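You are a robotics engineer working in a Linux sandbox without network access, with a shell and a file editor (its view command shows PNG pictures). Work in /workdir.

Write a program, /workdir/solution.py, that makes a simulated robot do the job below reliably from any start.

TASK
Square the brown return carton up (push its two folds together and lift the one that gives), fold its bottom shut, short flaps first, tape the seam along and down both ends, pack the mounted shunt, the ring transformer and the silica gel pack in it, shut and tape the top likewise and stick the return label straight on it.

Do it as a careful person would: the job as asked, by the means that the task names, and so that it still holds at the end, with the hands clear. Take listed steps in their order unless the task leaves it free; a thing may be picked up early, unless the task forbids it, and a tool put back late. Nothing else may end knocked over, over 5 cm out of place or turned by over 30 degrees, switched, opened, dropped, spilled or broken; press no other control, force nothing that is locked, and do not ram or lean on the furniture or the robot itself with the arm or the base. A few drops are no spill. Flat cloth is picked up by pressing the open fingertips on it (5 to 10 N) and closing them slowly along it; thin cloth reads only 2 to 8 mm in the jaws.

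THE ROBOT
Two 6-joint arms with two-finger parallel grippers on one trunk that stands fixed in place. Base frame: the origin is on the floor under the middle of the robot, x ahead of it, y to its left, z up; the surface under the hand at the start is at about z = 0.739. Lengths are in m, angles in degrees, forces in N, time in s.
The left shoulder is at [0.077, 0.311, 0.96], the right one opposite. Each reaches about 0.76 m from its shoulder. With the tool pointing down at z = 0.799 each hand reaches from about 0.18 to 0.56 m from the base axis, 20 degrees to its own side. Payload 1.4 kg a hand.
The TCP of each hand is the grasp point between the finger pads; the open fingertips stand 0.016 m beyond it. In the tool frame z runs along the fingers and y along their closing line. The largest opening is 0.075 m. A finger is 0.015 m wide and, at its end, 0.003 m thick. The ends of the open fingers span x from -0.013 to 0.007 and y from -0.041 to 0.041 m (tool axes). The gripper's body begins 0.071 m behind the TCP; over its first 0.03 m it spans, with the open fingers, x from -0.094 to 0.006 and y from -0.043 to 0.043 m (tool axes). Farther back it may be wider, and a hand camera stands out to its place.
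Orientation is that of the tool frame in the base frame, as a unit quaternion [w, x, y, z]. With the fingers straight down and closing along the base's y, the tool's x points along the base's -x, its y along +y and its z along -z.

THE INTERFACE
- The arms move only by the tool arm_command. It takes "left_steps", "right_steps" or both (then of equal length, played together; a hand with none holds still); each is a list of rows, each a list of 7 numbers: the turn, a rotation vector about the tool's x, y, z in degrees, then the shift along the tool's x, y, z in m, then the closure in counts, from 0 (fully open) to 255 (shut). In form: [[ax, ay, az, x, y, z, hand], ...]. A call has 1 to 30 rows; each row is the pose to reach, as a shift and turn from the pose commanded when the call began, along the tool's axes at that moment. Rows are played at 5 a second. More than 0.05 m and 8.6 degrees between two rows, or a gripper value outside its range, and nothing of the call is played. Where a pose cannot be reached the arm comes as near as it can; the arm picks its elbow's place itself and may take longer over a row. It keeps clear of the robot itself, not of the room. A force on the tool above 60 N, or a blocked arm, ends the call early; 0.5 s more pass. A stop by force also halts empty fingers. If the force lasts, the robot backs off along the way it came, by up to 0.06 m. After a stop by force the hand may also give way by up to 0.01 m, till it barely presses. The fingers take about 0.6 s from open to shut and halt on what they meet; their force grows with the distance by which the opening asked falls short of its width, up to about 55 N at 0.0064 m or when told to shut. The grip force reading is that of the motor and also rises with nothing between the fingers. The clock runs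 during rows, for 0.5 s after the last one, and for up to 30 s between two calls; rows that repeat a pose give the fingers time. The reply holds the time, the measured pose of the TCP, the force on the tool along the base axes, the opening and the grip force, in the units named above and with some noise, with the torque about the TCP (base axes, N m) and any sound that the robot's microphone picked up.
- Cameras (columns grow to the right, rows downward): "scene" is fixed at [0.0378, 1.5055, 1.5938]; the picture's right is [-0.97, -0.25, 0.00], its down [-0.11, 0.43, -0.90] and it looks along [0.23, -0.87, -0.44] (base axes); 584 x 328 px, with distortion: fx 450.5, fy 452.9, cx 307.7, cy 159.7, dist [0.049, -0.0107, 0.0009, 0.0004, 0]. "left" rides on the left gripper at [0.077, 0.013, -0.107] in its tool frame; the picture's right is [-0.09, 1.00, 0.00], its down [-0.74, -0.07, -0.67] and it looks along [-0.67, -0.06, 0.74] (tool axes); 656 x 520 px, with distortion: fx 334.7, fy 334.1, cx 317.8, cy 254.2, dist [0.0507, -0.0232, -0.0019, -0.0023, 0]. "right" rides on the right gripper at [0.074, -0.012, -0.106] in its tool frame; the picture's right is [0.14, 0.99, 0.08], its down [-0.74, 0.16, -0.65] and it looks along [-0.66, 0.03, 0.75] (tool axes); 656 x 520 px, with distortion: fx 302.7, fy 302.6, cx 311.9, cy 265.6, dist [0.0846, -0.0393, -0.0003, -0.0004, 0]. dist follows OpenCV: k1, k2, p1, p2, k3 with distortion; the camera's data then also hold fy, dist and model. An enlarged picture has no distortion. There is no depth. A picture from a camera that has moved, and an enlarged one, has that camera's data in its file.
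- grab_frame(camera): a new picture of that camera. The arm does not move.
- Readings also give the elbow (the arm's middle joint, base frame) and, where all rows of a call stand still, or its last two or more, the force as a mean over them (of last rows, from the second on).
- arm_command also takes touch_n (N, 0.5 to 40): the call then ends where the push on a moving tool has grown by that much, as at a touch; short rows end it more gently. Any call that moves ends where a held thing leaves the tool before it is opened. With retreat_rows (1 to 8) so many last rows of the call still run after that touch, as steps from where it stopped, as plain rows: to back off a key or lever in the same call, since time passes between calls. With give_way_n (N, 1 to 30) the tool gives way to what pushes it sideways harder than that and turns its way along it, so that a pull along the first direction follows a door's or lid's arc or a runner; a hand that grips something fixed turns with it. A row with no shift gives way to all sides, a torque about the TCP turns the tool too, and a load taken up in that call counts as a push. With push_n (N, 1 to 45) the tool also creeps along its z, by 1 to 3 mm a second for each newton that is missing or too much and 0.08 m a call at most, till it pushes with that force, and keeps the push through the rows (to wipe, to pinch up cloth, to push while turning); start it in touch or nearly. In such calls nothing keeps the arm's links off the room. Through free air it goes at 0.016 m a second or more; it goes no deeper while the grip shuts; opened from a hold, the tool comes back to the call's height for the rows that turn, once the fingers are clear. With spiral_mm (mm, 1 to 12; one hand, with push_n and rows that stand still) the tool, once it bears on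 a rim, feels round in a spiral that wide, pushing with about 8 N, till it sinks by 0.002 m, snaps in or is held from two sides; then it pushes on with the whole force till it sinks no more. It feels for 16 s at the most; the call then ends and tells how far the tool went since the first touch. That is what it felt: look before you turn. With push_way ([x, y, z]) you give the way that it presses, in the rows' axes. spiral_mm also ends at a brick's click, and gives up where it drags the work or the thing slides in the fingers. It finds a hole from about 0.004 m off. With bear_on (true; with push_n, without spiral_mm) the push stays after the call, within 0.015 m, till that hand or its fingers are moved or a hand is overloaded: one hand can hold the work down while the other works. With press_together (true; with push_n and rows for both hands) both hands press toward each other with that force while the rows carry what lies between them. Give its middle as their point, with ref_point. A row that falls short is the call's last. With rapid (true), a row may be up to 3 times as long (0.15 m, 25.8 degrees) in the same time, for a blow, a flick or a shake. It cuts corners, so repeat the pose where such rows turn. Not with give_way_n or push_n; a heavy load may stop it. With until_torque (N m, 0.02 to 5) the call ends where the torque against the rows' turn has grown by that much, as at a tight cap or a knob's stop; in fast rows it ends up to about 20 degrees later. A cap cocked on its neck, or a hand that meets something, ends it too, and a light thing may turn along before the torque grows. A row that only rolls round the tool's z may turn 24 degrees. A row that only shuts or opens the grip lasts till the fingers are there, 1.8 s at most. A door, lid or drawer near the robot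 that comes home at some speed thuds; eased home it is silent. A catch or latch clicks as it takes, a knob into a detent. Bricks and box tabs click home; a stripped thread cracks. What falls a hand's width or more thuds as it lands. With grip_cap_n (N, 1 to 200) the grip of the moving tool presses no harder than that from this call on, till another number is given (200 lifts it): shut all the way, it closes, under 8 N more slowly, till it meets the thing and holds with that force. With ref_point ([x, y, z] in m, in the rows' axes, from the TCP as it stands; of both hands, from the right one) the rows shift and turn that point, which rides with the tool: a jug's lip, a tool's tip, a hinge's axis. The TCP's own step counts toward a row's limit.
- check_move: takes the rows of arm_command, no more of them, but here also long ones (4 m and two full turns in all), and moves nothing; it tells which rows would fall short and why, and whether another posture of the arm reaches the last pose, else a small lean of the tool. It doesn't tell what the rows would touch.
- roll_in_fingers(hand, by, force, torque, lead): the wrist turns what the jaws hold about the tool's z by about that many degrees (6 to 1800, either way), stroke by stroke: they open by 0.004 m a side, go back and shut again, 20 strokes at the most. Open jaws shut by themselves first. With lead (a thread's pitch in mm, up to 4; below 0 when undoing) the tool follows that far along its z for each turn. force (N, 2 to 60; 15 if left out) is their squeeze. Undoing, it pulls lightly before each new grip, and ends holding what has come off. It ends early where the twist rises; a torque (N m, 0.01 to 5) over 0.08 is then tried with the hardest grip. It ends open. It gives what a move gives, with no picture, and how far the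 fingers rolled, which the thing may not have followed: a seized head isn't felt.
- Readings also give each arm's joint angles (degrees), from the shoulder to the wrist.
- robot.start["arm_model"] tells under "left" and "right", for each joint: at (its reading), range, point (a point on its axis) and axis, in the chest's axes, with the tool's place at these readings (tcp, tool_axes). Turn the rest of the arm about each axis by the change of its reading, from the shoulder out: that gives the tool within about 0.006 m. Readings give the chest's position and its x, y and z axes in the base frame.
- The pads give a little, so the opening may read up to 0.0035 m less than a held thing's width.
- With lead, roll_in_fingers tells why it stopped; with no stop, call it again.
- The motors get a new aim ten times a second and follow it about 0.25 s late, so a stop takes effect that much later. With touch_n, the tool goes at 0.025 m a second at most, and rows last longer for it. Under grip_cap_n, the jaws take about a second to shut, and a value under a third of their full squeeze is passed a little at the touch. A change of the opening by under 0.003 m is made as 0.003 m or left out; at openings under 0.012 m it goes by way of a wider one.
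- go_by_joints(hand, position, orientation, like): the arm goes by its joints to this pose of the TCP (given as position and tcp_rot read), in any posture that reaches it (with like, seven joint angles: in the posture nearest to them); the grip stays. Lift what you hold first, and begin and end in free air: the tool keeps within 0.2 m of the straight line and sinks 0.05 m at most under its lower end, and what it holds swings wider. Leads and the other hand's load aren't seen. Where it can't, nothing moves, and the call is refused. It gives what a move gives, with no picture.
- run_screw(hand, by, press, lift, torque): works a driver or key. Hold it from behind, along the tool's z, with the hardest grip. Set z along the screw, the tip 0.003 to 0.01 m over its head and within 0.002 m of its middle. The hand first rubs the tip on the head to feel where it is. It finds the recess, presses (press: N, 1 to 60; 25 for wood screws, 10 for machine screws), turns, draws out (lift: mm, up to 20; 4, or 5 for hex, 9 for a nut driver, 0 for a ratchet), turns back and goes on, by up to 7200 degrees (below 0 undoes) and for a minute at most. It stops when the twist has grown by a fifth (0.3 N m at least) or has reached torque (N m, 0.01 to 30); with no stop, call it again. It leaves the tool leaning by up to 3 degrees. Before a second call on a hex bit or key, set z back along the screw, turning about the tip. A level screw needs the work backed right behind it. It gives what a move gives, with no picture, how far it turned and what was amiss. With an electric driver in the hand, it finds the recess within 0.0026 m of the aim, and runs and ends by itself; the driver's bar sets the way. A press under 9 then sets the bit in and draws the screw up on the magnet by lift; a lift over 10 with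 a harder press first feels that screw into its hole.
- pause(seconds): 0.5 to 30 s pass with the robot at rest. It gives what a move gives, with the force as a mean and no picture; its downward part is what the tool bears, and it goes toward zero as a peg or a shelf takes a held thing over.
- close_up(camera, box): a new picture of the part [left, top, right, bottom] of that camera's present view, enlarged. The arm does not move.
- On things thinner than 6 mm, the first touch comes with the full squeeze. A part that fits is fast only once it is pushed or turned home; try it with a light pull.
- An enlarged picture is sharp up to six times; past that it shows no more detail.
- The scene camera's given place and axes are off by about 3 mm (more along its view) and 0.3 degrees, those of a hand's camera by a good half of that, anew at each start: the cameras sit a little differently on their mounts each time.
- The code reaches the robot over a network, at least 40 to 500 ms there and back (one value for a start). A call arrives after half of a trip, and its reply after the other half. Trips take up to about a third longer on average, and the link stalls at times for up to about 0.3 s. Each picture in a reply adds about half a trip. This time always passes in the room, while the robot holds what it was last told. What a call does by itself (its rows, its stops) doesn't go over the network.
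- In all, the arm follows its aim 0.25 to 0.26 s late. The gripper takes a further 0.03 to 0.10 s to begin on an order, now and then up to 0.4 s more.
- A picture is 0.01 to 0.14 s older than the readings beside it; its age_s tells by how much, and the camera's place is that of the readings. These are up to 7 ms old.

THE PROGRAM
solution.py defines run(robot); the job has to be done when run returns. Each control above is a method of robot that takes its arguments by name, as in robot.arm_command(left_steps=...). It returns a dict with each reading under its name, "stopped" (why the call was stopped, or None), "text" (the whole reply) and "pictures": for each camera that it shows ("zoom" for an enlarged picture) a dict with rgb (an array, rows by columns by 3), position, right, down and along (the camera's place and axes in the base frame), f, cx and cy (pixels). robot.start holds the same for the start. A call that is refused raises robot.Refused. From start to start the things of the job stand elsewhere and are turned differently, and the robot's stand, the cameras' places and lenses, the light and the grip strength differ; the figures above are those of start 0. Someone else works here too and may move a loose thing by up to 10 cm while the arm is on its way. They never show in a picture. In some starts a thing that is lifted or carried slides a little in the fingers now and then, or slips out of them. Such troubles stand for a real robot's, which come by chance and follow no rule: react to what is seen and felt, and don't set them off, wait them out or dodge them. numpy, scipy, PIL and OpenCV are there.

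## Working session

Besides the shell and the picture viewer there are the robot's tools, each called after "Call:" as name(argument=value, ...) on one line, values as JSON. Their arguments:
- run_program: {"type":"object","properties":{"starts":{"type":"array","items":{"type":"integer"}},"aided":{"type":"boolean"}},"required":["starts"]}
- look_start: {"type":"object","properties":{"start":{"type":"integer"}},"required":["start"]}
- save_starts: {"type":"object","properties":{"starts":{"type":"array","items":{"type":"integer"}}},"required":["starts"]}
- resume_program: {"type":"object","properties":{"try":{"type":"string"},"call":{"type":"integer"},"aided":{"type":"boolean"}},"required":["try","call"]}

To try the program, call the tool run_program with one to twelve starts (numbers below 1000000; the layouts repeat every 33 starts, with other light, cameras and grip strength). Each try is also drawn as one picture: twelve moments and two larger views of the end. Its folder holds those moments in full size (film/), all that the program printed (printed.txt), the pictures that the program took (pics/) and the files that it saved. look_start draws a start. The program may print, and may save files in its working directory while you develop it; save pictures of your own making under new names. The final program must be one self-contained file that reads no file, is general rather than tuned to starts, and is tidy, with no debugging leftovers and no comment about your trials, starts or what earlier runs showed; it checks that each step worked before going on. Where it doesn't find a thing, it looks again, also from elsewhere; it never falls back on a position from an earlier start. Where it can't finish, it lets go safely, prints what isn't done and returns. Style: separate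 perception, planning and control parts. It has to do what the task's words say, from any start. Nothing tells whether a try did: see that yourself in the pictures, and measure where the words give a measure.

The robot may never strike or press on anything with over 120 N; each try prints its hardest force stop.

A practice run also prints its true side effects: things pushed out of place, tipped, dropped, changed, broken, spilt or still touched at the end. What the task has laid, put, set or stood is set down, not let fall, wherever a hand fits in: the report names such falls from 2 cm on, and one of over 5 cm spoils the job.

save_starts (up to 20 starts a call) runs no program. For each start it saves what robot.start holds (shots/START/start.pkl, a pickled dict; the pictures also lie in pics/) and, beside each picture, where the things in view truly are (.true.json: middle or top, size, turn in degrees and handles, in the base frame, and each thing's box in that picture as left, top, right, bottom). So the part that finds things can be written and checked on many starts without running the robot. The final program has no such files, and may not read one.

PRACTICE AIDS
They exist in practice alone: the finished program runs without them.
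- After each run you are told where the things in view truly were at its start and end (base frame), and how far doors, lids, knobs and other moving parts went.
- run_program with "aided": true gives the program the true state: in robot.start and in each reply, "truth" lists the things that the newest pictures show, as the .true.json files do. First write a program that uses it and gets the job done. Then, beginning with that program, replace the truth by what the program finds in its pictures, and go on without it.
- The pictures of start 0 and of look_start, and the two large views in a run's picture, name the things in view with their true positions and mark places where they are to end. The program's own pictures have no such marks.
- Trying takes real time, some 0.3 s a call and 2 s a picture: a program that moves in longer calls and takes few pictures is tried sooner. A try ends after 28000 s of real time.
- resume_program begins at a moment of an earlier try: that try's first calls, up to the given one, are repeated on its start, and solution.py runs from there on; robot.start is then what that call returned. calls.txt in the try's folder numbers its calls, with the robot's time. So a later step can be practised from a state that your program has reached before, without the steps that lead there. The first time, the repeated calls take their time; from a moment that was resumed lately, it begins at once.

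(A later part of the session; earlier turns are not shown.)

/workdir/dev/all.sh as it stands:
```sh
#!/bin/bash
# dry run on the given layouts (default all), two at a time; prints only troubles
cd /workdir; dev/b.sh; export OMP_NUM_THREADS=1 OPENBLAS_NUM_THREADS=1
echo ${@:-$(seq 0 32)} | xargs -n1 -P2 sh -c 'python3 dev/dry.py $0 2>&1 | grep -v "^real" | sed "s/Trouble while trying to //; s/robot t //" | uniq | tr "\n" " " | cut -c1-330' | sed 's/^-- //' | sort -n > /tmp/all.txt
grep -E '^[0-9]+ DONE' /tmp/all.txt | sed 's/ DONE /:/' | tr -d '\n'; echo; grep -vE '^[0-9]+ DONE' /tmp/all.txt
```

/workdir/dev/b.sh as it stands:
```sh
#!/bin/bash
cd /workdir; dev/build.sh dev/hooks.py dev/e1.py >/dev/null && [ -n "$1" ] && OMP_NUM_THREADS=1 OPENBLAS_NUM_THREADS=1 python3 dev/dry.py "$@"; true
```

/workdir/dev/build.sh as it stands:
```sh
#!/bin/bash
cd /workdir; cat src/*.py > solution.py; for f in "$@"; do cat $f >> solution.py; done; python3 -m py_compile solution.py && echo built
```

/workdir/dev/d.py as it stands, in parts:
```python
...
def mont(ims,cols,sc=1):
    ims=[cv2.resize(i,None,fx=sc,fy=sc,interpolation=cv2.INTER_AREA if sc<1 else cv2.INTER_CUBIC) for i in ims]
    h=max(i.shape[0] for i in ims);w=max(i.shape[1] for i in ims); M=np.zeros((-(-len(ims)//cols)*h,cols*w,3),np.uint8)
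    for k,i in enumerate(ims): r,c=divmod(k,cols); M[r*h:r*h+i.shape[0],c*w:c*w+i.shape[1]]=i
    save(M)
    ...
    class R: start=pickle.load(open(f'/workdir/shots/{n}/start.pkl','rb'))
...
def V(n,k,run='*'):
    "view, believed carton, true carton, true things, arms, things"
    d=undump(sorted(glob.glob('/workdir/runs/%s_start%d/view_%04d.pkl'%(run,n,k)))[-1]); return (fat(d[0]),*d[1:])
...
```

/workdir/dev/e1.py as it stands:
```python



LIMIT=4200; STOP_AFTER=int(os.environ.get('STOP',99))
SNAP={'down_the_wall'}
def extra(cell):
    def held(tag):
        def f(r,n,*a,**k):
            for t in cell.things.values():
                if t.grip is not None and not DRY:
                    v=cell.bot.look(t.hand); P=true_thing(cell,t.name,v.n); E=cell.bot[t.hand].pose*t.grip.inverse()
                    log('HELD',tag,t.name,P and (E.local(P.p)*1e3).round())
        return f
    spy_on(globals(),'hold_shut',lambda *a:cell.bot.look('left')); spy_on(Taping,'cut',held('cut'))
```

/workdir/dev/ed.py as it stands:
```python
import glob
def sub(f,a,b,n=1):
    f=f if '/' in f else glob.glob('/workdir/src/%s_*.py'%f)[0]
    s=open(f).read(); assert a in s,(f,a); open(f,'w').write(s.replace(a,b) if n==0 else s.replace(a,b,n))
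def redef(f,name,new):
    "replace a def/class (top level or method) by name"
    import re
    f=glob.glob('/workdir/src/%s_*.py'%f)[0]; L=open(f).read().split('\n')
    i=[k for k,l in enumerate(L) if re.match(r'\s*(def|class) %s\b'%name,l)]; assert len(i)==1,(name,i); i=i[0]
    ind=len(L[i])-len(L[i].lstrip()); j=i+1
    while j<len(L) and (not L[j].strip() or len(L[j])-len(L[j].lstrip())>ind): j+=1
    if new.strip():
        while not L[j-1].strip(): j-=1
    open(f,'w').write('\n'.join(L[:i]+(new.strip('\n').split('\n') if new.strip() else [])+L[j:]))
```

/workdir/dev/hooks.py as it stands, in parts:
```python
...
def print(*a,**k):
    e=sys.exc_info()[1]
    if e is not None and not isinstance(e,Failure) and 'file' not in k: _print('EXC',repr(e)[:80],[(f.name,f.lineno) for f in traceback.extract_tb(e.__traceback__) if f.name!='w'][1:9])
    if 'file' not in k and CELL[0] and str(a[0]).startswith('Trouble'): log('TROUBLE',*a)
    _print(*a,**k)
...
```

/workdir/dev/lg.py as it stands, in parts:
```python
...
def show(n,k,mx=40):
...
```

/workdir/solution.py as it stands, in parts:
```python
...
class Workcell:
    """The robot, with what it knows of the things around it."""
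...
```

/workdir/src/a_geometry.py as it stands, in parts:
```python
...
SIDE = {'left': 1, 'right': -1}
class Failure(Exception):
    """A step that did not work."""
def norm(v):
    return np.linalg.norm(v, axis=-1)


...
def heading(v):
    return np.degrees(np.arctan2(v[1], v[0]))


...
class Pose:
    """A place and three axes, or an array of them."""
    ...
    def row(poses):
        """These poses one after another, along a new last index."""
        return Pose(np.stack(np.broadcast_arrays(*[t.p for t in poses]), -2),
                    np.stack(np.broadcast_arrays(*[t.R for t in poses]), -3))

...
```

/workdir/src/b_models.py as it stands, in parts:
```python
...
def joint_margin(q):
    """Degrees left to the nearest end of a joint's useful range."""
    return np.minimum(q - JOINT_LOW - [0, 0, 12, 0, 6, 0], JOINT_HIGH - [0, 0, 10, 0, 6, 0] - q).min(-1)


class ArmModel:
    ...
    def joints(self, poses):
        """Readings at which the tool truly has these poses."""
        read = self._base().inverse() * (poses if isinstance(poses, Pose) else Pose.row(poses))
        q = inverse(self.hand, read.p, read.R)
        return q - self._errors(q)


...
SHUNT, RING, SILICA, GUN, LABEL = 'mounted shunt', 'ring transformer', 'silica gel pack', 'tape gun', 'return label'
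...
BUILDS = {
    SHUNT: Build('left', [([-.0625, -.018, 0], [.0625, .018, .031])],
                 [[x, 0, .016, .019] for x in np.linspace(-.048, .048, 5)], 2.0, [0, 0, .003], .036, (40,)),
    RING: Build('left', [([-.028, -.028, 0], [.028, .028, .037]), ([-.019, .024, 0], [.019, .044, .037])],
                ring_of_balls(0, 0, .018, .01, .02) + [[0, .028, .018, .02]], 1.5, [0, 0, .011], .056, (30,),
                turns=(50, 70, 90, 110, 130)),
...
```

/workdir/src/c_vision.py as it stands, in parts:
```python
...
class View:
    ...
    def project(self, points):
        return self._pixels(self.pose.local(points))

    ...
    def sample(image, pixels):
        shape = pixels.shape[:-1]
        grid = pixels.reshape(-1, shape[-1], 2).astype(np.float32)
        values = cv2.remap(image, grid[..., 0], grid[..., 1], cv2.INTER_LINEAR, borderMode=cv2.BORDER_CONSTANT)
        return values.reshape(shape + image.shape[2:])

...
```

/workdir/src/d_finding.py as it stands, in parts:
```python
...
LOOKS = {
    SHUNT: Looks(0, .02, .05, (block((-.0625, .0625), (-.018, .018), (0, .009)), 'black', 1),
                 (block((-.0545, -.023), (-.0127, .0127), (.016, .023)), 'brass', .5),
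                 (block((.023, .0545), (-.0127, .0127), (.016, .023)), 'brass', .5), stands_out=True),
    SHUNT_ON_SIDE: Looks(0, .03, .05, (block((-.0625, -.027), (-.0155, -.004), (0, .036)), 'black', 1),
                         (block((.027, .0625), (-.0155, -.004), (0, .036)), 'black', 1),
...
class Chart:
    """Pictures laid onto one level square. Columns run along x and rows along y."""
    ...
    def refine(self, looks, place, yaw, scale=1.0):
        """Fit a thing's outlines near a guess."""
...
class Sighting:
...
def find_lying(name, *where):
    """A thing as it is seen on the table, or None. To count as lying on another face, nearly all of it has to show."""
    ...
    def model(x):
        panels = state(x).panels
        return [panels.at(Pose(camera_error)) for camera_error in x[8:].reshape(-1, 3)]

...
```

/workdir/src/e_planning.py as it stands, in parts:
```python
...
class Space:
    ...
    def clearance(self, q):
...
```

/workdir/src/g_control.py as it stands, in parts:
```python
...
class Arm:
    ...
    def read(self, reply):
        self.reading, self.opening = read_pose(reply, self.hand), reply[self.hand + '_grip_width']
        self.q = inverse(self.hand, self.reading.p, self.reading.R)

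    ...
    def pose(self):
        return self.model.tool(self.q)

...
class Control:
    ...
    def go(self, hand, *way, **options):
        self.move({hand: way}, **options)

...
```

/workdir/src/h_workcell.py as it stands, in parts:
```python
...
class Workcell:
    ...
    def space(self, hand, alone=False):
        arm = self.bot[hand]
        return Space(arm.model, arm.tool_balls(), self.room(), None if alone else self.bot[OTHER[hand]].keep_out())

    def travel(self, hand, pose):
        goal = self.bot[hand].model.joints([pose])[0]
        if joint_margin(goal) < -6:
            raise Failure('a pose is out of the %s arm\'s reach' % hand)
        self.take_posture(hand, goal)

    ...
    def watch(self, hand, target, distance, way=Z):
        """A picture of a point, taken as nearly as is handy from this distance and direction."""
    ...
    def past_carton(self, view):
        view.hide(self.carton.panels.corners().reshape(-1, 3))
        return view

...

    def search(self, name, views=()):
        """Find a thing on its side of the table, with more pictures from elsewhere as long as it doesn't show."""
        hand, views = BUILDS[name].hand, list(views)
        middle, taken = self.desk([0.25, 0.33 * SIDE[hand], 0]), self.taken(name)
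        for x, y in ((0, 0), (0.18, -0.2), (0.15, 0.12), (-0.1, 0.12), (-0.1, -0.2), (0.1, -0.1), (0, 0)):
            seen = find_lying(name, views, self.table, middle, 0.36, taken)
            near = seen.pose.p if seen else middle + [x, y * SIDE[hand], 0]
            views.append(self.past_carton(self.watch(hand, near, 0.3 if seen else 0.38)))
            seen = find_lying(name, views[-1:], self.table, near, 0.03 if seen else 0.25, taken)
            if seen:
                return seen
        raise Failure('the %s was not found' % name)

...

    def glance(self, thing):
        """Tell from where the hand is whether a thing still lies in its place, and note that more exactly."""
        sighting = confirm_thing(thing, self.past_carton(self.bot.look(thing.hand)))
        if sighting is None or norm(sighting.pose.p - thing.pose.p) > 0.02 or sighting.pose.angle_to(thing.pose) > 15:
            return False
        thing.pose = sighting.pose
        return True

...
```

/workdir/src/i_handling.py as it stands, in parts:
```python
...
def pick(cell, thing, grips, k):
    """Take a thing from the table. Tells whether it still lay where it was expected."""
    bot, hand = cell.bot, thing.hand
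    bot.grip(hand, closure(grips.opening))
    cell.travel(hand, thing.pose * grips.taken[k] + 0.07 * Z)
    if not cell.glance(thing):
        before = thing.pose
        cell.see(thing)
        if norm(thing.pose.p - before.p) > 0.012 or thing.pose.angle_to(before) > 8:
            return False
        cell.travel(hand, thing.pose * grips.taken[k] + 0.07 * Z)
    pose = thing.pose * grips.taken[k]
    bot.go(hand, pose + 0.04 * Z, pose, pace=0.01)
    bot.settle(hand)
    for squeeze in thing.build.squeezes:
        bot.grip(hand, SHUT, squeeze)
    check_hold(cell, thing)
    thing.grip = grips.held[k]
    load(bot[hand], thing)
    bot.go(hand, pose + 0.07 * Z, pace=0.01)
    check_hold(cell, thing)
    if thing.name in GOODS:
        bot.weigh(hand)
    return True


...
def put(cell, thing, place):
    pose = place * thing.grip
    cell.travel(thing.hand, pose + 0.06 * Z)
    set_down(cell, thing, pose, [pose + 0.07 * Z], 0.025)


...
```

```bash
cd /workdir && python3 - <<'E'
exec(open('dev/ed.py').read())
sub('h','''    def travel(self, hand, pose):
''','''    def above(self, hand, pose):
        """A pose straight above this one, the higher the nearer things stand."""
        poses = Pose.row([pose + height * Z for height in (0.07, 0.1, 0.13)])
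        q = self.bot[hand].model.joints(poses)
        margins, gaps = joint_margin(q), np.minimum(self.space(hand, alone=True).clearance(q), 0.04)
        return poses[np.where(margins >= min(margins[0], 3), gaps - [0, 0.003, 0.006], -np.inf).argmax()]

    def travel(self, hand, pose):
''')
sub('i',"""    bot.go(hand, pose + 0.07 * Z, pace=0.01)
    check_hold""","""    bot.go(hand, cell.above(hand, pose), pace=0.01)
    check_hold""")
sub('i',"cell.travel(thing.hand, pose + 0.06 * Z)","cell.travel(thing.hand, cell.above(thing.hand, pose))")
s=open(glob.glob('/workdir/src/h_*.py')[0]).read()
a=s.index('    def search(self'); b=s.index('    def glance(self')
sub('h',s[a:b],'''    def search(self, name, views, hint=None):
        """Find a thing on its side of the table, with more pictures from elsewhere as long as it doesn't show.

        It counts as found in a picture that is aimed at it."""
        hand, views = BUILDS[name].hand, list(views)
        middle, taken = self.desk([0.25, 0.33 * SIDE[hand], 0]), self.taken(name)
        hint = hint or find_lying(name, views, self.table, middle, 0.36, taken)
        spots = itertools.cycle(((0, 0), (0.18, -0.2), (0.15, 0.12), (-0.1, 0.12), (-0.1, -0.2), (0.1, -0.1)))
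        for _ in range(9):
            near = hint.pose.p if hint else middle + np.append(next(spots), 0) * [1, SIDE[hand], 0]
            views.append(self.past_carton(self.watch(hand, near, 0.3 if hint else 0.38)))
            seen = find_lying(name, views[-1:], self.table, near, 0.05 if hint else 0.25, taken)
            if seen and hint:
                return seen
            hint = seen or (None if hint else find_lying(name, views, self.table, middle, 0.36, taken))
        raise Failure('the %s was not found' % name)

    def see(self, thing):
        """Find a thing anew."""
        view = self.past_carton(self.watch(thing.hand, thing.pose.p, 0.32))
        seen = find_lying(thing.name, [view], self.table, thing.pose.p, 0.14, self.taken(thing.name))
        if seen is None or norm(seen.pose.p - thing.pose.p) > 0.04:
            seen = self.search(thing.name, [view], seen)
        thing.pose, thing.face, thing.lost = seen.pose, seen.face, False

''')
E
cat > /tmp/t.py <<'E'
exec(open('/workdir/dev/d.py').read())
ims=[]
for n,k in ((265,773),(265,828)):
    v,c,tc,T,arms,things=V(n,k,'084'); looks=LOOKS[LABEL]; t=things[LABEL]
    ch=Chart([v],t.pose.p,.14,.0014); s=ch.refine(looks,T[LABEL].p*[1,1,0]+t.pose.p*Z,heading(t.pose.R[:,0])); print(s.match,s.visible)
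    ims+=[v.sample(v.rgb,v.project(ch.points))]+[np.dstack([np.uint8(np.clip(ch.kinds[0][q]*255,0,255))]*3) for q in ('dark','white','print','grey')]
mont(ims,5,1.3)
E
python3 /tmp/t.py
```

```text
0.585505292372662 0.9893541518807665
0.9114603777558433 0.7172179289026275
```

View /workdir/dev/m.png

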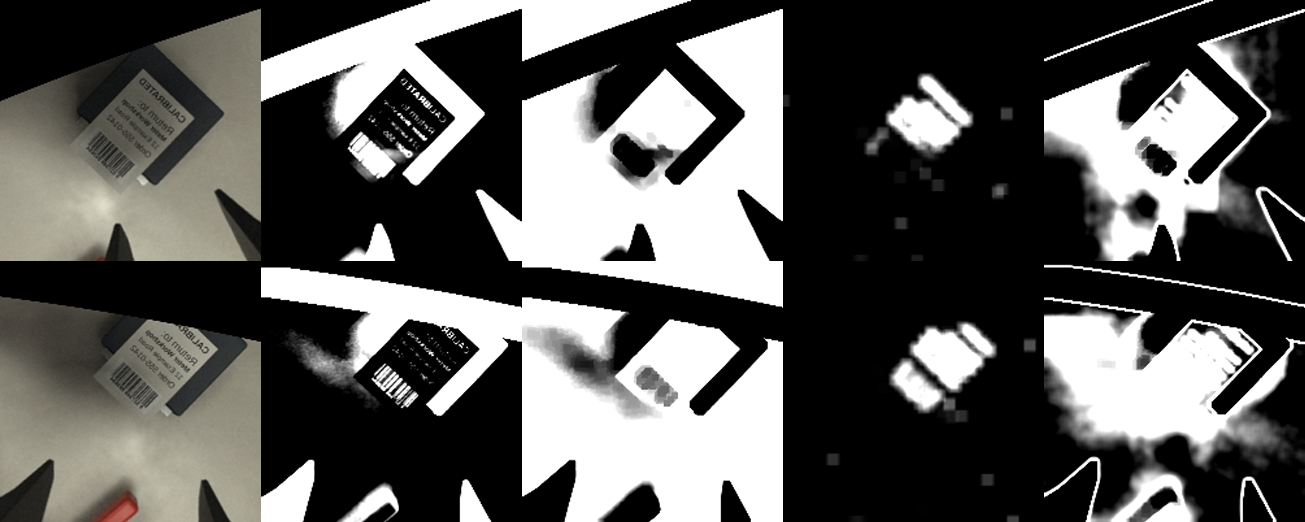

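```bash
cd /workdir && python3 dev/unused.py; dev/b.sh; timeout 570 dev/all.sh 2>&1 | tail -40 | cut -c1-150
```

```text
unused ['run']
3108 lines; >120: 0 >130: 0 max 120
[]
['geometry', 'models of the arms and of the carton', 'perception: pictures and edge fitting', 'perception: finding things on the table', "perception: the carton's state", 'planning: clearance and ways', 'planning: the moves of the job', 'control: soft arms in true coordinates', 'control: getting about and looking round', 'control: handling loose things', 'control: working on the carton', 'the job']
```

```bash
cd /workdir && cat dev/all.sh; ls -t /tmp/*.out /tmp/dry* 2>/dev/null | head; ps aux --sort=-%cpu | head -5 | cut -c1-150
```

```text
#!/bin/bash
# dry run on the given layouts (default all), two at a time; prints only troubles
cd /workdir; dev/b.sh; export OMP_NUM_THREADS=1 OPENBLAS_NUM_THREADS=1
echo ${@:-$(seq 0 32)} | xargs -n1 -P2 sh -c 'python3 dev/dry.py $0 2>&1 | grep -v "^real" | sed "s/Trouble while trying to //; s/robot t //" | uniq | tr "\n" " " | cut -c1-330' | sed 's/^-- //' | sort -n > /tmp/all.txt
grep -E '^[0-9]+ DONE' /tmp/all.txt | sed 's/ DONE /:/' | tr -d '\n'; echo; grep -vE '^[0-9]+ DONE' /tmp/all.txt
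/tmp/dry_all.txt

/tmp/dry:
32
31
30
29
28
27
26
USER       PID %CPU %MEM    VSZ   RSS TTY      STAT START   TIME COMMAND
root         1  0.5  0.3  69008 16056 ?        S<Ll Jan04   6:44 /process_api --firecracker-init --addr 0.0.0.0:2024 --max-ws-buffer-size 32768 --bloc
root      3749  0.4  0.0      0     0 ?        I    Jan04   5:12 [kdamond.0]
root        43  0.0  0.0      0     0 ?        SN   Jan04   0:16 [khugepaged]
```

```bash
cd /workdir && ls /tmp/dry/5; for n in $(seq 0 32); do echo -n "$n: $(grep -c TROUBLE /tmp/dry/$n/log.txt) $(grep '=====' /tmp/dry/$n/log.txt | tail -1 | awk '{print $4}') | "; done; grep -h TROUBLE /tmp/dry/*/log.txt | cut -c1-140
```

```text
1.ckpt
10.ckpt
11.ckpt
12.ckpt
13.ckpt
14.ckpt
2.ckpt
3.ckpt
4.ckpt
5.ckpt
6.ckpt
7.ckpt
8.ckpt
9.ckpt
ckpts.txt
log.pkl
log.txt
0: 0 13 | 1: 0 13 | 2: 0 13 | 3: 0 13 | 4: 0 13 | 5: 0 13 | 6: 0 13 | 7: 0 13 | 8: 0 13 | 9: 0 13 | 10: 0 13 | 11: 0 13 | 12: 0 13 | 13: 0 13 | 14: 0 13 | 15: 0 13 | 16: 0 13 | 17: 0 13 | 18: 0 13 | 19: 0 13 | 20: 0 13 | 21: 0 13 | 22: 0 13 | 23: 0 13 | 24: 0 13 | 25: 0 13 | 26: 0 13 | 27: 0 13 | 28: 0 13 | 29: 0 13 | 30: 0 13 | 31: 0 13 | 32: 0 5 | 
```

```bash
cd /workdir && dev/b.sh; cp -r src bak/src086
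tail -3 solution.py | cut -c1-100
```

```text
                    log('HELD',tag,t.name,P and (E.local(P.p)*1e3).round())
        return f
    spy_on(globals(),'hold_shut',lambda *a:cell.bot.look('left')); spy_on(Taping,'cut',held('cut'))
```

Call:
run_program(starts=[285,275,276,277,278,279,280,281,282,283,284,290], aided=true)

```text
start 285: the program ran to its end; ended at 2094 s after 846 calls; force stops 0; side effects: none; picture: runs/086_start285/film.png
truly, at the start (base frame, m): brown return carton middle [0.49, 0.09, 0.751], turned -118.0 degrees; mounted shunt middle [0.477, 0.356, 0.764], turned 151.0 degrees; brown return carton inside top [0.446, 0.113, 0.827], turned -118.0 degrees; ring transformer middle [0.376, 0.284, 0.766], turned 3.0 degrees; silica gel pack middle [0.693, 0.295, 0.763], turned 164.0 degrees; return label middle [0.369, -0.491, 0.824], turned -72.0 degrees; brown return carton right bottom flap middle [0.325, -0.032, 0.753], turned to -0.0 degrees (shut 90.0, open 0.0); brown return carton back bottom flap middle [0.337, 0.001, 0.76], turned to 0.0 degrees (shut 90.0, open 0.0); brown return carton right wall middle [0.404, -0.074, 0.753], turned to 2.0 degrees (shut 90.0, open 0.0); brown return carton back wall middle [0.42, -0.043, 0.76], turned to 178.0 degrees (shut 90.0, open 0.0); brown return carton left bottom flap middle [0.427, 0.163, 0.757], turned to 0.0 degrees (shut 90.0, open 0.0); brown return carton front bottom flap middle [0.407, 0.134, 0.751], turned to 0.0 degrees (shut 90.0, open 0.0); brown return carton back top flap middle [0.504, -0.086, 0.76], turned to 0.0 degrees (shut 90.0, open 0.0); brown return carton left wall middle [0.506, 0.121, 0.757], turned to 2.0 degrees (shut 90.0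, open 0.0); red tape gun middle [0.422, -0.303, 0.778], turned 8.0 degrees; brown return carton front top flap middle [0.573, 0.046, 0.751], turned to 0.0 degrees (shut 90.0, open 0.0)
truly, at the end (base frame, m): brown return carton middle [0.418, -0.105, 0.806], turned 151.0 degrees; return label middle [0.44, -0.063, 0.864], turned 59.0 degrees; label feeder middle [0.394, -0.483, 0.786], turned -72.0 degrees; red tape gun middle [0.417, -0.304, 0.778], turned 7.0 degrees; brown return carton front top flap middle [0.437, -0.072, 0.862], turned to 90.3 degrees (shut 90.0, open 0.0); brown return carton left top flap middle [0.517, -0.074, 0.854], turned to 95.2 degrees (shut 90.0, open 0.0); brown return carton right top flap middle [0.39, 0.001, 0.858], turned to 90.4 degrees (shut 90.0, open 0.0); brown return carton right wall middle [0.356, 0.018, 0.806], turned to 87.4 degrees (shut 90.0, open 0.0); brown return carton front bottom flap middle [0.437, -0.072, 0.751], turned to 90.0 degrees (shut 90.0, open 0.0)
truly, parts that move: brown return carton right bottom flap turns from 90 (shut) to 0 (open) degrees: -0 at the start, -0.5 to 153.8 on the way, 89.7 at the end; brown return carton back bottom flap turns from 90 (shut) to 0 (open) degrees: 0 at the start, -5.8 to 90.4 on the way, 90 at the end; brown return carton right wall turns from 90 (shut) to 0 (open) degrees: 2 at the start, 2 to 135 on the way, 87.4 at the end; brown return carton back wall turns from 90 (shut) to 0 (open) degrees: 178 at the start, 45 to 178 on the way, 92.6 at the end; brown return carton left bottom flap turns from 90 (shut) to 0 (open) degrees: 0 at the start, 0 to 153.4 on the way, 89.7 at the end; brown return carton front bottom flap turns from 90 (shut) to 0 (open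) degrees: 0 at the start, -2.7 to 90.3 on the way, 90 at the end; brown return carton back top flap turns from 90 (shut) to 0 (open) degrees: 0 at the start, -6.8 to 90.3 on the way, 90.3 at the end; brown return carton left wall turns from 90 (shut) to 0 (open) degrees: 2 at the start, 2 to 135 on the way, 87.4 at the end
The mounted shunt was set down in the carton, but is not seen clearly there.
The silica gel pack was set down in the carton, but is not seen clearly there.
Trouble while trying to stick the label on: the fingers took more than the label.
DONE
real 3135 cpu 143

start 275: the program ran to its end; ended at 2052 s after 846 calls; force stops 0; side effects: none; picture: runs/086_start275/film.png
truly, at the start (base frame, m): mounted shunt middle [0.533, 0.412, 0.755], turned -20.0 degrees; brown return carton inside top [0.483, 0.147, 0.819], turned -158.0 degrees; ring transformer middle [0.372, 0.331, 0.759], turned -128.0 degrees; silica gel pack middle [0.638, 0.33, 0.755], turned -95.0 degrees; return label middle [0.421, -0.411, 0.816], turned -123.0 degrees; brown return carton back bottom flap middle [0.328, 0.13, 0.752], turned to 0.0 degrees (shut 90.0, open 0.0); brown return carton right wall middle [0.331, 0.03, 0.745], turned to 2.0 degrees (shut 90.0, open 0.0); brown return carton right top flap middle [0.365, -0.053, 0.745], turned to -0.0 degrees (shut 90.0, open 0.0); brown return carton back wall middle [0.364, 0.044, 0.752], turned to 178.0 degrees (shut 90.0, open 0.0); brown return carton right bottom flap middle [0.297, 0.113, 0.745], turned to -0.0 degrees (shut 90.0, open 0.0); brown return carton back top flap middle [0.399, -0.043, 0.752], turned to 0.0 degrees (shut 90.0, open 0.0); brown return carton front bottom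 flap middle [0.466, 0.188, 0.743], turned to 0.0 degrees (shut 90.0, open 0.0); brown return carton left bottom flap middle [0.5, 0.197, 0.749], turned to 0.0 degrees (shut 90.0, open 0.0); brown return carton left wall middle [0.535, 0.114, 0.749], turned to 2.0 degrees (shut 90.0, open 0.0); red tape gun middle [0.42, -0.24, 0.77], turned -21.0 degrees; brown return carton front top flap middle [0.538, 0.014, 0.743], turned to 0.0 degrees (shut 90.0, open 0.0)
truly, at the end (base frame, m): brown return carton middle [0.426, -0.111, 0.798], turned 154.0 degrees; return label middle [0.45, -0.064, 0.856], turned -117.0 degrees; label feeder middle [0.443, -0.425, 0.778], turned -123.0 degrees; red tape gun middle [0.421, -0.244, 0.77], turned -39.0 degrees; brown return carton front top flap middle [0.443, -0.077, 0.854], turned to 90.3 degrees (shut 90.0, open 0.0); brown return carton right top flap middle [0.392, -0.006, 0.845], turned to 97.2 degrees (shut 90.0, open 0.0); brown return carton left top flap middle [0.523, -0.075, 0.848], turned to 93.4 degrees (shut 90.0, open 0.0); brown return carton right wall middle [0.357, 0.009, 0.798], turned to 87.4 degrees (shut 90.0, open 0.0)
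truly, parts that move: brown return carton back bottom flap turns from 90 (shut) to 0 (open) degrees: 0 at the start, -5.9 to 90.4 on the way, 90 at the end; brown return carton right wall turns from 90 (shut) to 0 (open) degrees: 2 at the start, 2 to 135 on the way, 87.4 at the end; brown return carton right top flap turns from 90 (shut) to 0 (open) degrees: -0 at the start, -0.1 to 163.3 on the way, 97.2 at the end; brown return carton back wall turns from 90 (shut) to 0 (open) degrees: 178 at the start, 45 to 178 on the way, 92.6 at the end; brown return carton right bottom flap turns from 90 (shut) to 0 (open) degrees: -0 at the start, -0.6 to 156.6 on the way, 89.7 at the end; brown return carton back top flap turns from 90 (shut) to 0 (open) degrees: 0 at the start, -5.9 to 90.5 on the way, 90.5 at the end; brown return carton front bottom flap turns from 90 (shut) to 0 (open) degrees: 0 at the start, -2.7 to 90.4 on the way, 90 at the end; brown return carton left bottom flap turns from 90 (shut) to 0 (open) degrees: 0 at the start, 0 to 156.4 on the way, 89.7 at the end
DONE
real 3065 cpu 132

start 276: the program ran to its end; ended at 2261 s after 862 calls; force stops 0; side effects: none; picture: runs/086_start276/film.png
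truly, at the start (base frame, m): brown return carton middle [0.393, 0.116, 0.734], turned -61.0 degrees; mounted shunt middle [0.478, 0.354, 0.748], turned -162.0 degrees; brown return carton inside top [0.35, 0.092, 0.811], turned -61.0 degrees; ring transformer middle [0.358, 0.329, 0.75], turned 162.0 degrees; silica gel pack middle [0.628, 0.289, 0.745], turned -5.0 degrees; return label middle [0.641, -0.436, 0.808], turned -119.0 degrees; brown return carton back bottom flap middle [0.384, -0.061, 0.743], turned to 0.0 degrees (shut 90.0, open 0.0); brown return carton front bottom flap middle [0.311, 0.07, 0.734], turned to 0.0 degrees (shut 90.0, open 0.0); brown return carton left bottom flap middle [0.298, 0.103, 0.741], turned to 0.0 degrees (shut 90.0, open 0.0); brown return carton back wall middle [0.466, -0.015, 0.743], turned to 178.0 degrees (shut 90.0, open 0.0); brown return carton left wall middle [0.376, 0.146, 0.741], turned to 2.0 degrees (shut 90.0, open 0.0); red tape gun middle [0.519, -0.244, 0.761], turned 76.0 degrees; brown return carton back top flap middle [0.548, 0.03, 0.743], turned to 0.0 degrees (shut 90.0, open 0.0); brown return carton front top flap middle [0.475, 0.161, 0.734], turned to 0.0 degrees (shut 90.0, open 0.0); brown return carton left top flap middle [0.455, 0.19, 0.741], turned to 0.0 degrees (shut 90.0, open 0.0)
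truly, at the end (base frame, m): brown return carton middle [0.424, -0.024, 0.79], turned 153.0 degrees; brown return carton inside top [0.458, 0.045, 0.74], turned 153.0 degrees; return label middle [0.438, 0.024, 0.847], turned -118.0 degrees; brown return carton right top flap middle [0.39, 0.081, 0.837], turned to 97.3 degrees (shut 90.0, open 0.0); brown return carton right wall middle [0.355, 0.097, 0.79], turned to 87.4 degrees (shut 90.0, open 0.0); red tape gun middle [0.517, -0.242, 0.761], turned 77.0 degrees; brown return carton back top flap middle [0.47, 0.082, 0.845], turned to 90.4 degrees (shut 90.0, open 0.0); brown return carton back wall middle [0.487, 0.116, 0.79], turned to 92.6 degrees (shut 90.0, open 0.0); brown return carton front top flap middle [0.441, 0.01, 0.845], turned to 90.3 degrees (shut 90.0, open 0.0)
truly, parts that move: brown return carton back bottom flap turns from 90 (shut) to 0 (open) degrees: 0 at the start, -3.8 to 90.4 on the way, 90 at the end; brown return carton front bottom flap turns from 90 (shut) to 0 (open) degrees: 0 at the start, -2.7 to 90.5 on the way, 90 at the end; brown return carton left bottom flap turns from 90 (shut) to 0 (open) degrees: 0 at the start, 0 to 159.7 on the way, 89.7 at the end; brown return carton back wall turns from 90 (shut) to 0 (open) degrees: 178 at the start, 45 to 178 on the way, 92.6 at the end; brown return carton left wall turns from 90 (shut) to 0 (open) degrees: 2 at the start, 2 to 135 on the way, 87.4 at the end; brown return carton back top flap turns from 90 (shut) to 0 (open) degrees: 0 at the start, -6.5 to 90.5 on the way, 90.4 at the end; brown return carton front top flap turns from 90 (shut) to 0 (open) degrees: 0 at the start, -7.5 to 90.4 on the way, 90.3 at the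 end; brown return carton left top flap turns from 90 (shut) to 0 (open) degrees: 0 at the start, -6.1 to 156.6 on the way, 94 at the end
Trouble while trying to square the carton up: a move was stopped: stopped in row 10 (right hand): the held thing left the tool; the commanded pose is now the measured one.
DONE
real 3252 cpu 139

start 277: the program ran to its end; ended at 2411 s after 992 calls; force stops 0; side effects: none; picture: runs/086_start277/film.png
truly, at the start (base frame, m): brown return carton middle [0.464, 0.077, 0.734], turned -119.0 degrees; mounted shunt middle [0.445, 0.375, 0.748], turned -144.0 degrees; brown return carton inside top [0.421, 0.101, 0.811], turned -119.0 degrees; ring transformer middle [0.559, 0.281, 0.749], turned 73.0 degrees; silica gel pack middle [0.588, 0.392, 0.747], turned -168.0 degrees; return label middle [0.572, -0.459, 0.807], turned -91.0 degrees; brown return carton back wall middle [0.39, -0.054, 0.743], turned to 178.0 degrees (shut 90.0, open 0.0); brown return carton right bottom flap middle [0.295, -0.04, 0.736], turned to -0.0 degrees (shut 90.0, open 0.0); brown return carton back bottom flap middle [0.309, -0.007, 0.743], turned to 0.0 degrees (shut 90.0, open 0.0); brown return carton back top flap middle [0.472, -0.1, 0.743], turned to 0.0 degrees (shut 90.0, open 0.0); brown return carton left bottom flap middle [0.403, 0.152, 0.74], turned to 0.0 degrees (shut 90.0, open 0.0); brown return carton front bottom flap middle [0.382, 0.123, 0.734], turned to 0.0 degrees (shut 90.0, open 0.0); red tape gun middle [0.485, -0.264, 0.761], turned 24.0 degrees; brown return carton left wall middle [0.481, 0.108, 0.74], turned to 2.0 degrees (shut 90.0, open 0.0); brown return carton front top flap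 middle [0.546, 0.031, 0.734], turned to 0.0 degrees (shut 90.0, open 0.0); brown return carton left top flap middle [0.559, 0.064, 0.74], turned to 0.0 degrees (shut 90.0, open 0.0)
truly, at the end (base frame, m): brown return carton middle [0.433, -0.046, 0.789], turned 147.0 degrees; brown return carton inside top [0.474, 0.018, 0.74], turned 147.0 degrees; return label middle [0.452, -0.012, 0.847], turned 58.0 degrees; red tape gun middle [0.486, -0.264, 0.761], turned 24.0 degrees; brown return carton right top flap middle [0.41, 0.061, 0.837], turned to 97.1 degrees (shut 90.0, open 0.0); brown return carton right wall middle [0.377, 0.08, 0.789], turned to 87.6 degrees (shut 90.0, open 0.0); label feeder middle [0.598, -0.46, 0.77], turned -91.0 degrees; brown return carton back top flap middle [0.49, 0.054, 0.845], turned to 90.2 degrees (shut 90.0, open 0.0); brown return carton front top flap middle [0.454, -0.014, 0.845], turned to 90.3 degrees (shut 90.0, open 0.0); brown return carton back wall middle [0.51, 0.086, 0.789], turned to 92.4 degrees (shut 90.0, open 0.0)
truly, parts that move: brown return carton back wall turns from 90 (shut) to 0 (open) degrees: 178 at the start, 45.9 to 178 on the way, 92.4 at the end; brown return carton right bottom flap turns from 90 (shut) to 0 (open) degrees: -0 at the start, -0.5 to 152.2 on the way, 89.7 at the end; brown return carton back bottom flap turns from 90 (shut) to 0 (open) degrees: 0 at the start, -5.8 to 90.4 on the way, 90 at the end; brown return carton back top flap turns from 90 (shut) to 0 (open) degrees: 0 at the start, -5.8 to 90.5 on the way, 90.2 at the end; brown return carton left bottom flap turns from 90 (shut) to 0 (open) degrees: 0 at the start, 0 to 162.5 on the way, 89.7 at the end; brown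 return carton front bottom flap turns from 90 (shut) to 0 (open) degrees: 0 at the start, -2.7 to 90.5 on the way, 90 at the end; brown return carton left wall turns from 90 (shut) to 0 (open) degrees: 2 at the start, 2 to 134.1 on the way, 87.6 at the end; brown return carton front top flap turns from 90 (shut) to 0 (open) degrees: 0 at the start, -6.8 to 90.4 on the way, 90.3 at the end
Trouble while trying to square the carton up: the carton did not open.
Trouble while trying to square the carton up: the fingertip does not find the lower flap.
Trouble while trying to square the carton up: the fingertip does not find the lower flap.
DONE
real 3417 cpu 153

start 278: the program ran to its end; ended at 2297 s after 865 calls; force stops 0; side effects: none; picture: runs/086_start278/film.png
truly, at the start (base frame, m): brown return carton middle [0.339, 0.0, 0.739], turned -9.0 degrees; mounted shunt middle [0.402, 0.23, 0.752], turned -136.0 degrees; brown return carton inside top [0.331, -0.049, 0.815], turned -9.0 degrees; ring transformer middle [0.533, 0.296, 0.756], turned -58.0 degrees; silica gel pack middle [0.252, 0.361, 0.751], turned -125.0 degrees; return label middle [0.658, -0.394, 0.812], turned -105.0 degrees; brown return carton left bottom flap middle [0.29, -0.083, 0.745], turned to 0.0 degrees (shut 90.0, open 0.0); brown return carton front bottom flap middle [0.325, -0.092, 0.739], turned to 0.0 degrees (shut 90.0, open 0.0); brown return carton left wall middle [0.304, 0.006, 0.745], turned to 2.0 degrees (shut 90.0, open 0.0); brown return carton back bottom flap middle [0.473, -0.115, 0.748], turned to 0.0 degrees (shut 90.0, open 0.0); red tape gun middle [0.417, -0.332, 0.766], turned 105.0 degrees; brown return carton left top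 flap middle [0.318, 0.095, 0.745], turned to 0.0 degrees (shut 90.0, open 0.0); brown return carton back wall middle [0.487, -0.022, 0.748], turned to 178.0 degrees (shut 90.0, open 0.0); brown return carton right bottom flap middle [0.508, -0.116, 0.741], turned to -0.0 degrees (shut 90.0, open 0.0); brown return carton front top flap middle [0.353, 0.093, 0.739], turned to 0.0 degrees (shut 90.0, open 0.0); brown return carton back top flap middle [0.501, 0.071, 0.748], turned to 0.0 degrees (shut 90.0, open 0.0)
truly, at the end (base frame, m): brown return carton middle [0.491, 0.066, 0.794], turned -29.0 degrees; mounted shunt middle [0.463, 0.042, 0.759], turned 151.0 degrees; return label middle [0.44, -0.025, 0.852], turned -120.0 degrees; red tape gun middle [0.419, -0.33, 0.766], turned 105.0 degrees; brown return carton left top flap middle [0.391, 0.035, 0.841], turned to 97.3 degrees (shut 90.0, open 0.0); brown return carton left wall middle [0.358, 0.052, 0.794], turned to 88.5 degrees (shut 90.0, open 0.0); brown return carton back wall middle [0.419, -0.07, 0.794], turned to 91.5 degrees (shut 90.0, open 0.0); brown return carton back top flap middle [0.438, -0.037, 0.85], turned to 90.3 degrees (shut 90.0, open 0.0); brown return carton front top flap middle [0.473, 0.032, 0.849], turned to 90.6 degrees (shut 90.0, open 0.0)
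truly, parts that move: brown return carton left bottom flap turns from 90 (shut) to 0 (open) degrees: 0 at the start, -0.6 to 163.5 on the way, 89.7 at the end; brown return carton front bottom flap turns from 90 (shut) to 0 (open) degrees: 0 at the start, -4.9 to 90.6 on the way, 90 at the end; brown return carton left wall turns from 90 (shut) to 0 (open) degrees: 2 at the start, 2 to 135 on the way, 88.5 at the end; brown return carton back bottom flap turns from 90 (shut) to 0 (open) degrees: 0 at the start, -6.3 to 90.5 on the way, 90 at the end; brown return carton left top flap turns from 90 (shut) to 0 (open) degrees: 0 at the start, -7.3 to 162.4 on the way, 97.3 at the end; brown return carton back wall turns from 90 (shut) to 0 (open) degrees: 178 at the start, 45 to 178 on the way, 91.5 at the end; brown return carton right bottom flap turns from 90 (shut) to 0 (open) degrees: -0 at the start, -0 to 155 on the way, 89.7 at the end; brown return carton front top flap turns from 90 (shut) to 0 (open) degrees: 0 at the start, -7.4 to 90.6 on the way, 90.6 at the end
The mounted shunt was set down in the carton, but is not seen clearly there.
DONE
real 3344 cpu 140

start 279: the program ran to its end; ended at 2243 s after 859 calls; force stops 0; side effects: none; picture: runs/086_start279/film.png
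truly, at the start (base frame, m): brown return carton middle [0.378, 0.081, 0.734], turned -114.0 degrees; mounted shunt middle [0.488, 0.464, 0.748], turned -1.0 degrees; brown return carton inside top [0.332, 0.102, 0.811], turned -114.0 degrees; ring transformer middle [0.411, 0.304, 0.751], turned 142.0 degrees; silica gel pack middle [0.543, 0.232, 0.747], turned -172.0 degrees; return label middle [0.467, -0.486, 0.808], turned -99.0 degrees; brown return carton back bottom flap middle [0.23, -0.017, 0.743], turned to 0.0 degrees (shut 90.0, open 0.0); brown return carton back wall middle [0.316, -0.056, 0.743], turned to 178.0 degrees (shut 90.0, open 0.0); brown return carton back top flap middle [0.401, -0.094, 0.743], turned to 0.0 degrees (shut 90.0, open 0.0); brown return carton front bottom flap middle [0.292, 0.12, 0.734], turned to 0.0 degrees (shut 90.0, open 0.0); brown return carton left bottom flap middle [0.31, 0.15, 0.741], turned to 0.0 degrees (shut 90.0, open 0.0); brown return carton left wall middle [0.392, 0.113, 0.741], turned to 2.0 degrees (shut 90.0, open 0.0); brown return carton front top flap middle [0.463, 0.042, 0.734], turned to 0.0 degrees (shut 90.0, open 0.0); brown return carton left top flap middle [0.474, 0.076, 0.741], turned to 0.0 degrees (shut 90.0, open 0.0); red tape gun middle [0.388, -0.322, 0.761], turned -1.0 degrees
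truly, at the end (base frame, m): brown return carton middle [0.473, 0.03, 0.79], turned -28.0 degrees; return label middle [0.427, -0.062, 0.848], turned -119.0 degrees; red tape gun middle [0.388, -0.322, 0.761], turned -2.0 degrees; label feeder middle [0.492, -0.49, 0.77], turned -99.0 degrees; brown return carton back wall middle [0.406, -0.108, 0.79], turned to 92.5 degrees (shut 90.0, open 0.0); brown return carton back top flap middle [0.424, -0.075, 0.845], turned to 90.3 degrees (shut 90.0, open 0.0); brown return carton right top flap middle [0.504, -0.076, 0.84], turned to 92.8 degrees (shut 90.0, open 0.0); brown return carton left top flap middle [0.375, -0.003, 0.841], turned to 90.9 degrees (shut 90.0, open 0.0); brown return carton left wall middle [0.341, 0.014, 0.79], turned to 87.5 degrees (shut 90.0, open 0.0)
truly, parts that move: brown return carton back bottom flap turns from 90 (shut) to 0 (open) degrees: 0 at the start, -5.8 to 90.4 on the way, 90 at the end; brown return carton back wall turns from 90 (shut) to 0 (open) degrees: 178 at the start, 45 to 178 on the way, 92.5 at the end; brown return carton back top flap turns from 90 (shut) to 0 (open) degrees: 0 at the start, -7.7 to 90.4 on the way, 90.3 at the end; brown return carton front bottom flap turns from 90 (shut) to 0 (open) degrees: 0 at the start, -2.7 to 90.4 on the way, 90 at the end; brown return carton left bottom flap turns from 90 (shut) to 0 (open) degrees: 0 at the start, 0 to 153.3 on the way, 89.7 at the end; brown return carton left wall turns from 90 (shut) to 0 (open) degrees: 2 at the start, 2 to 135 on the way, 87.5 at the end; brown return carton front top flap turns from 90 (shut) to 0 (open) degrees: 0 at the start, -6.9 to 90.4 on the way, 90.3 at the end; brown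 return carton left top flap turns from 90 (shut) to 0 (open) degrees: 0 at the start, -4.6 to 152.7 on the way, 90.9 at the end
Trouble while trying to fold the short bottom flaps: the carton has moved.
DONE
real 3234 cpu 137

start 280: the program ran to its end; ended at 1948 s after 815 calls; force stops 0; side effects: none; picture: runs/086_start280/film.png
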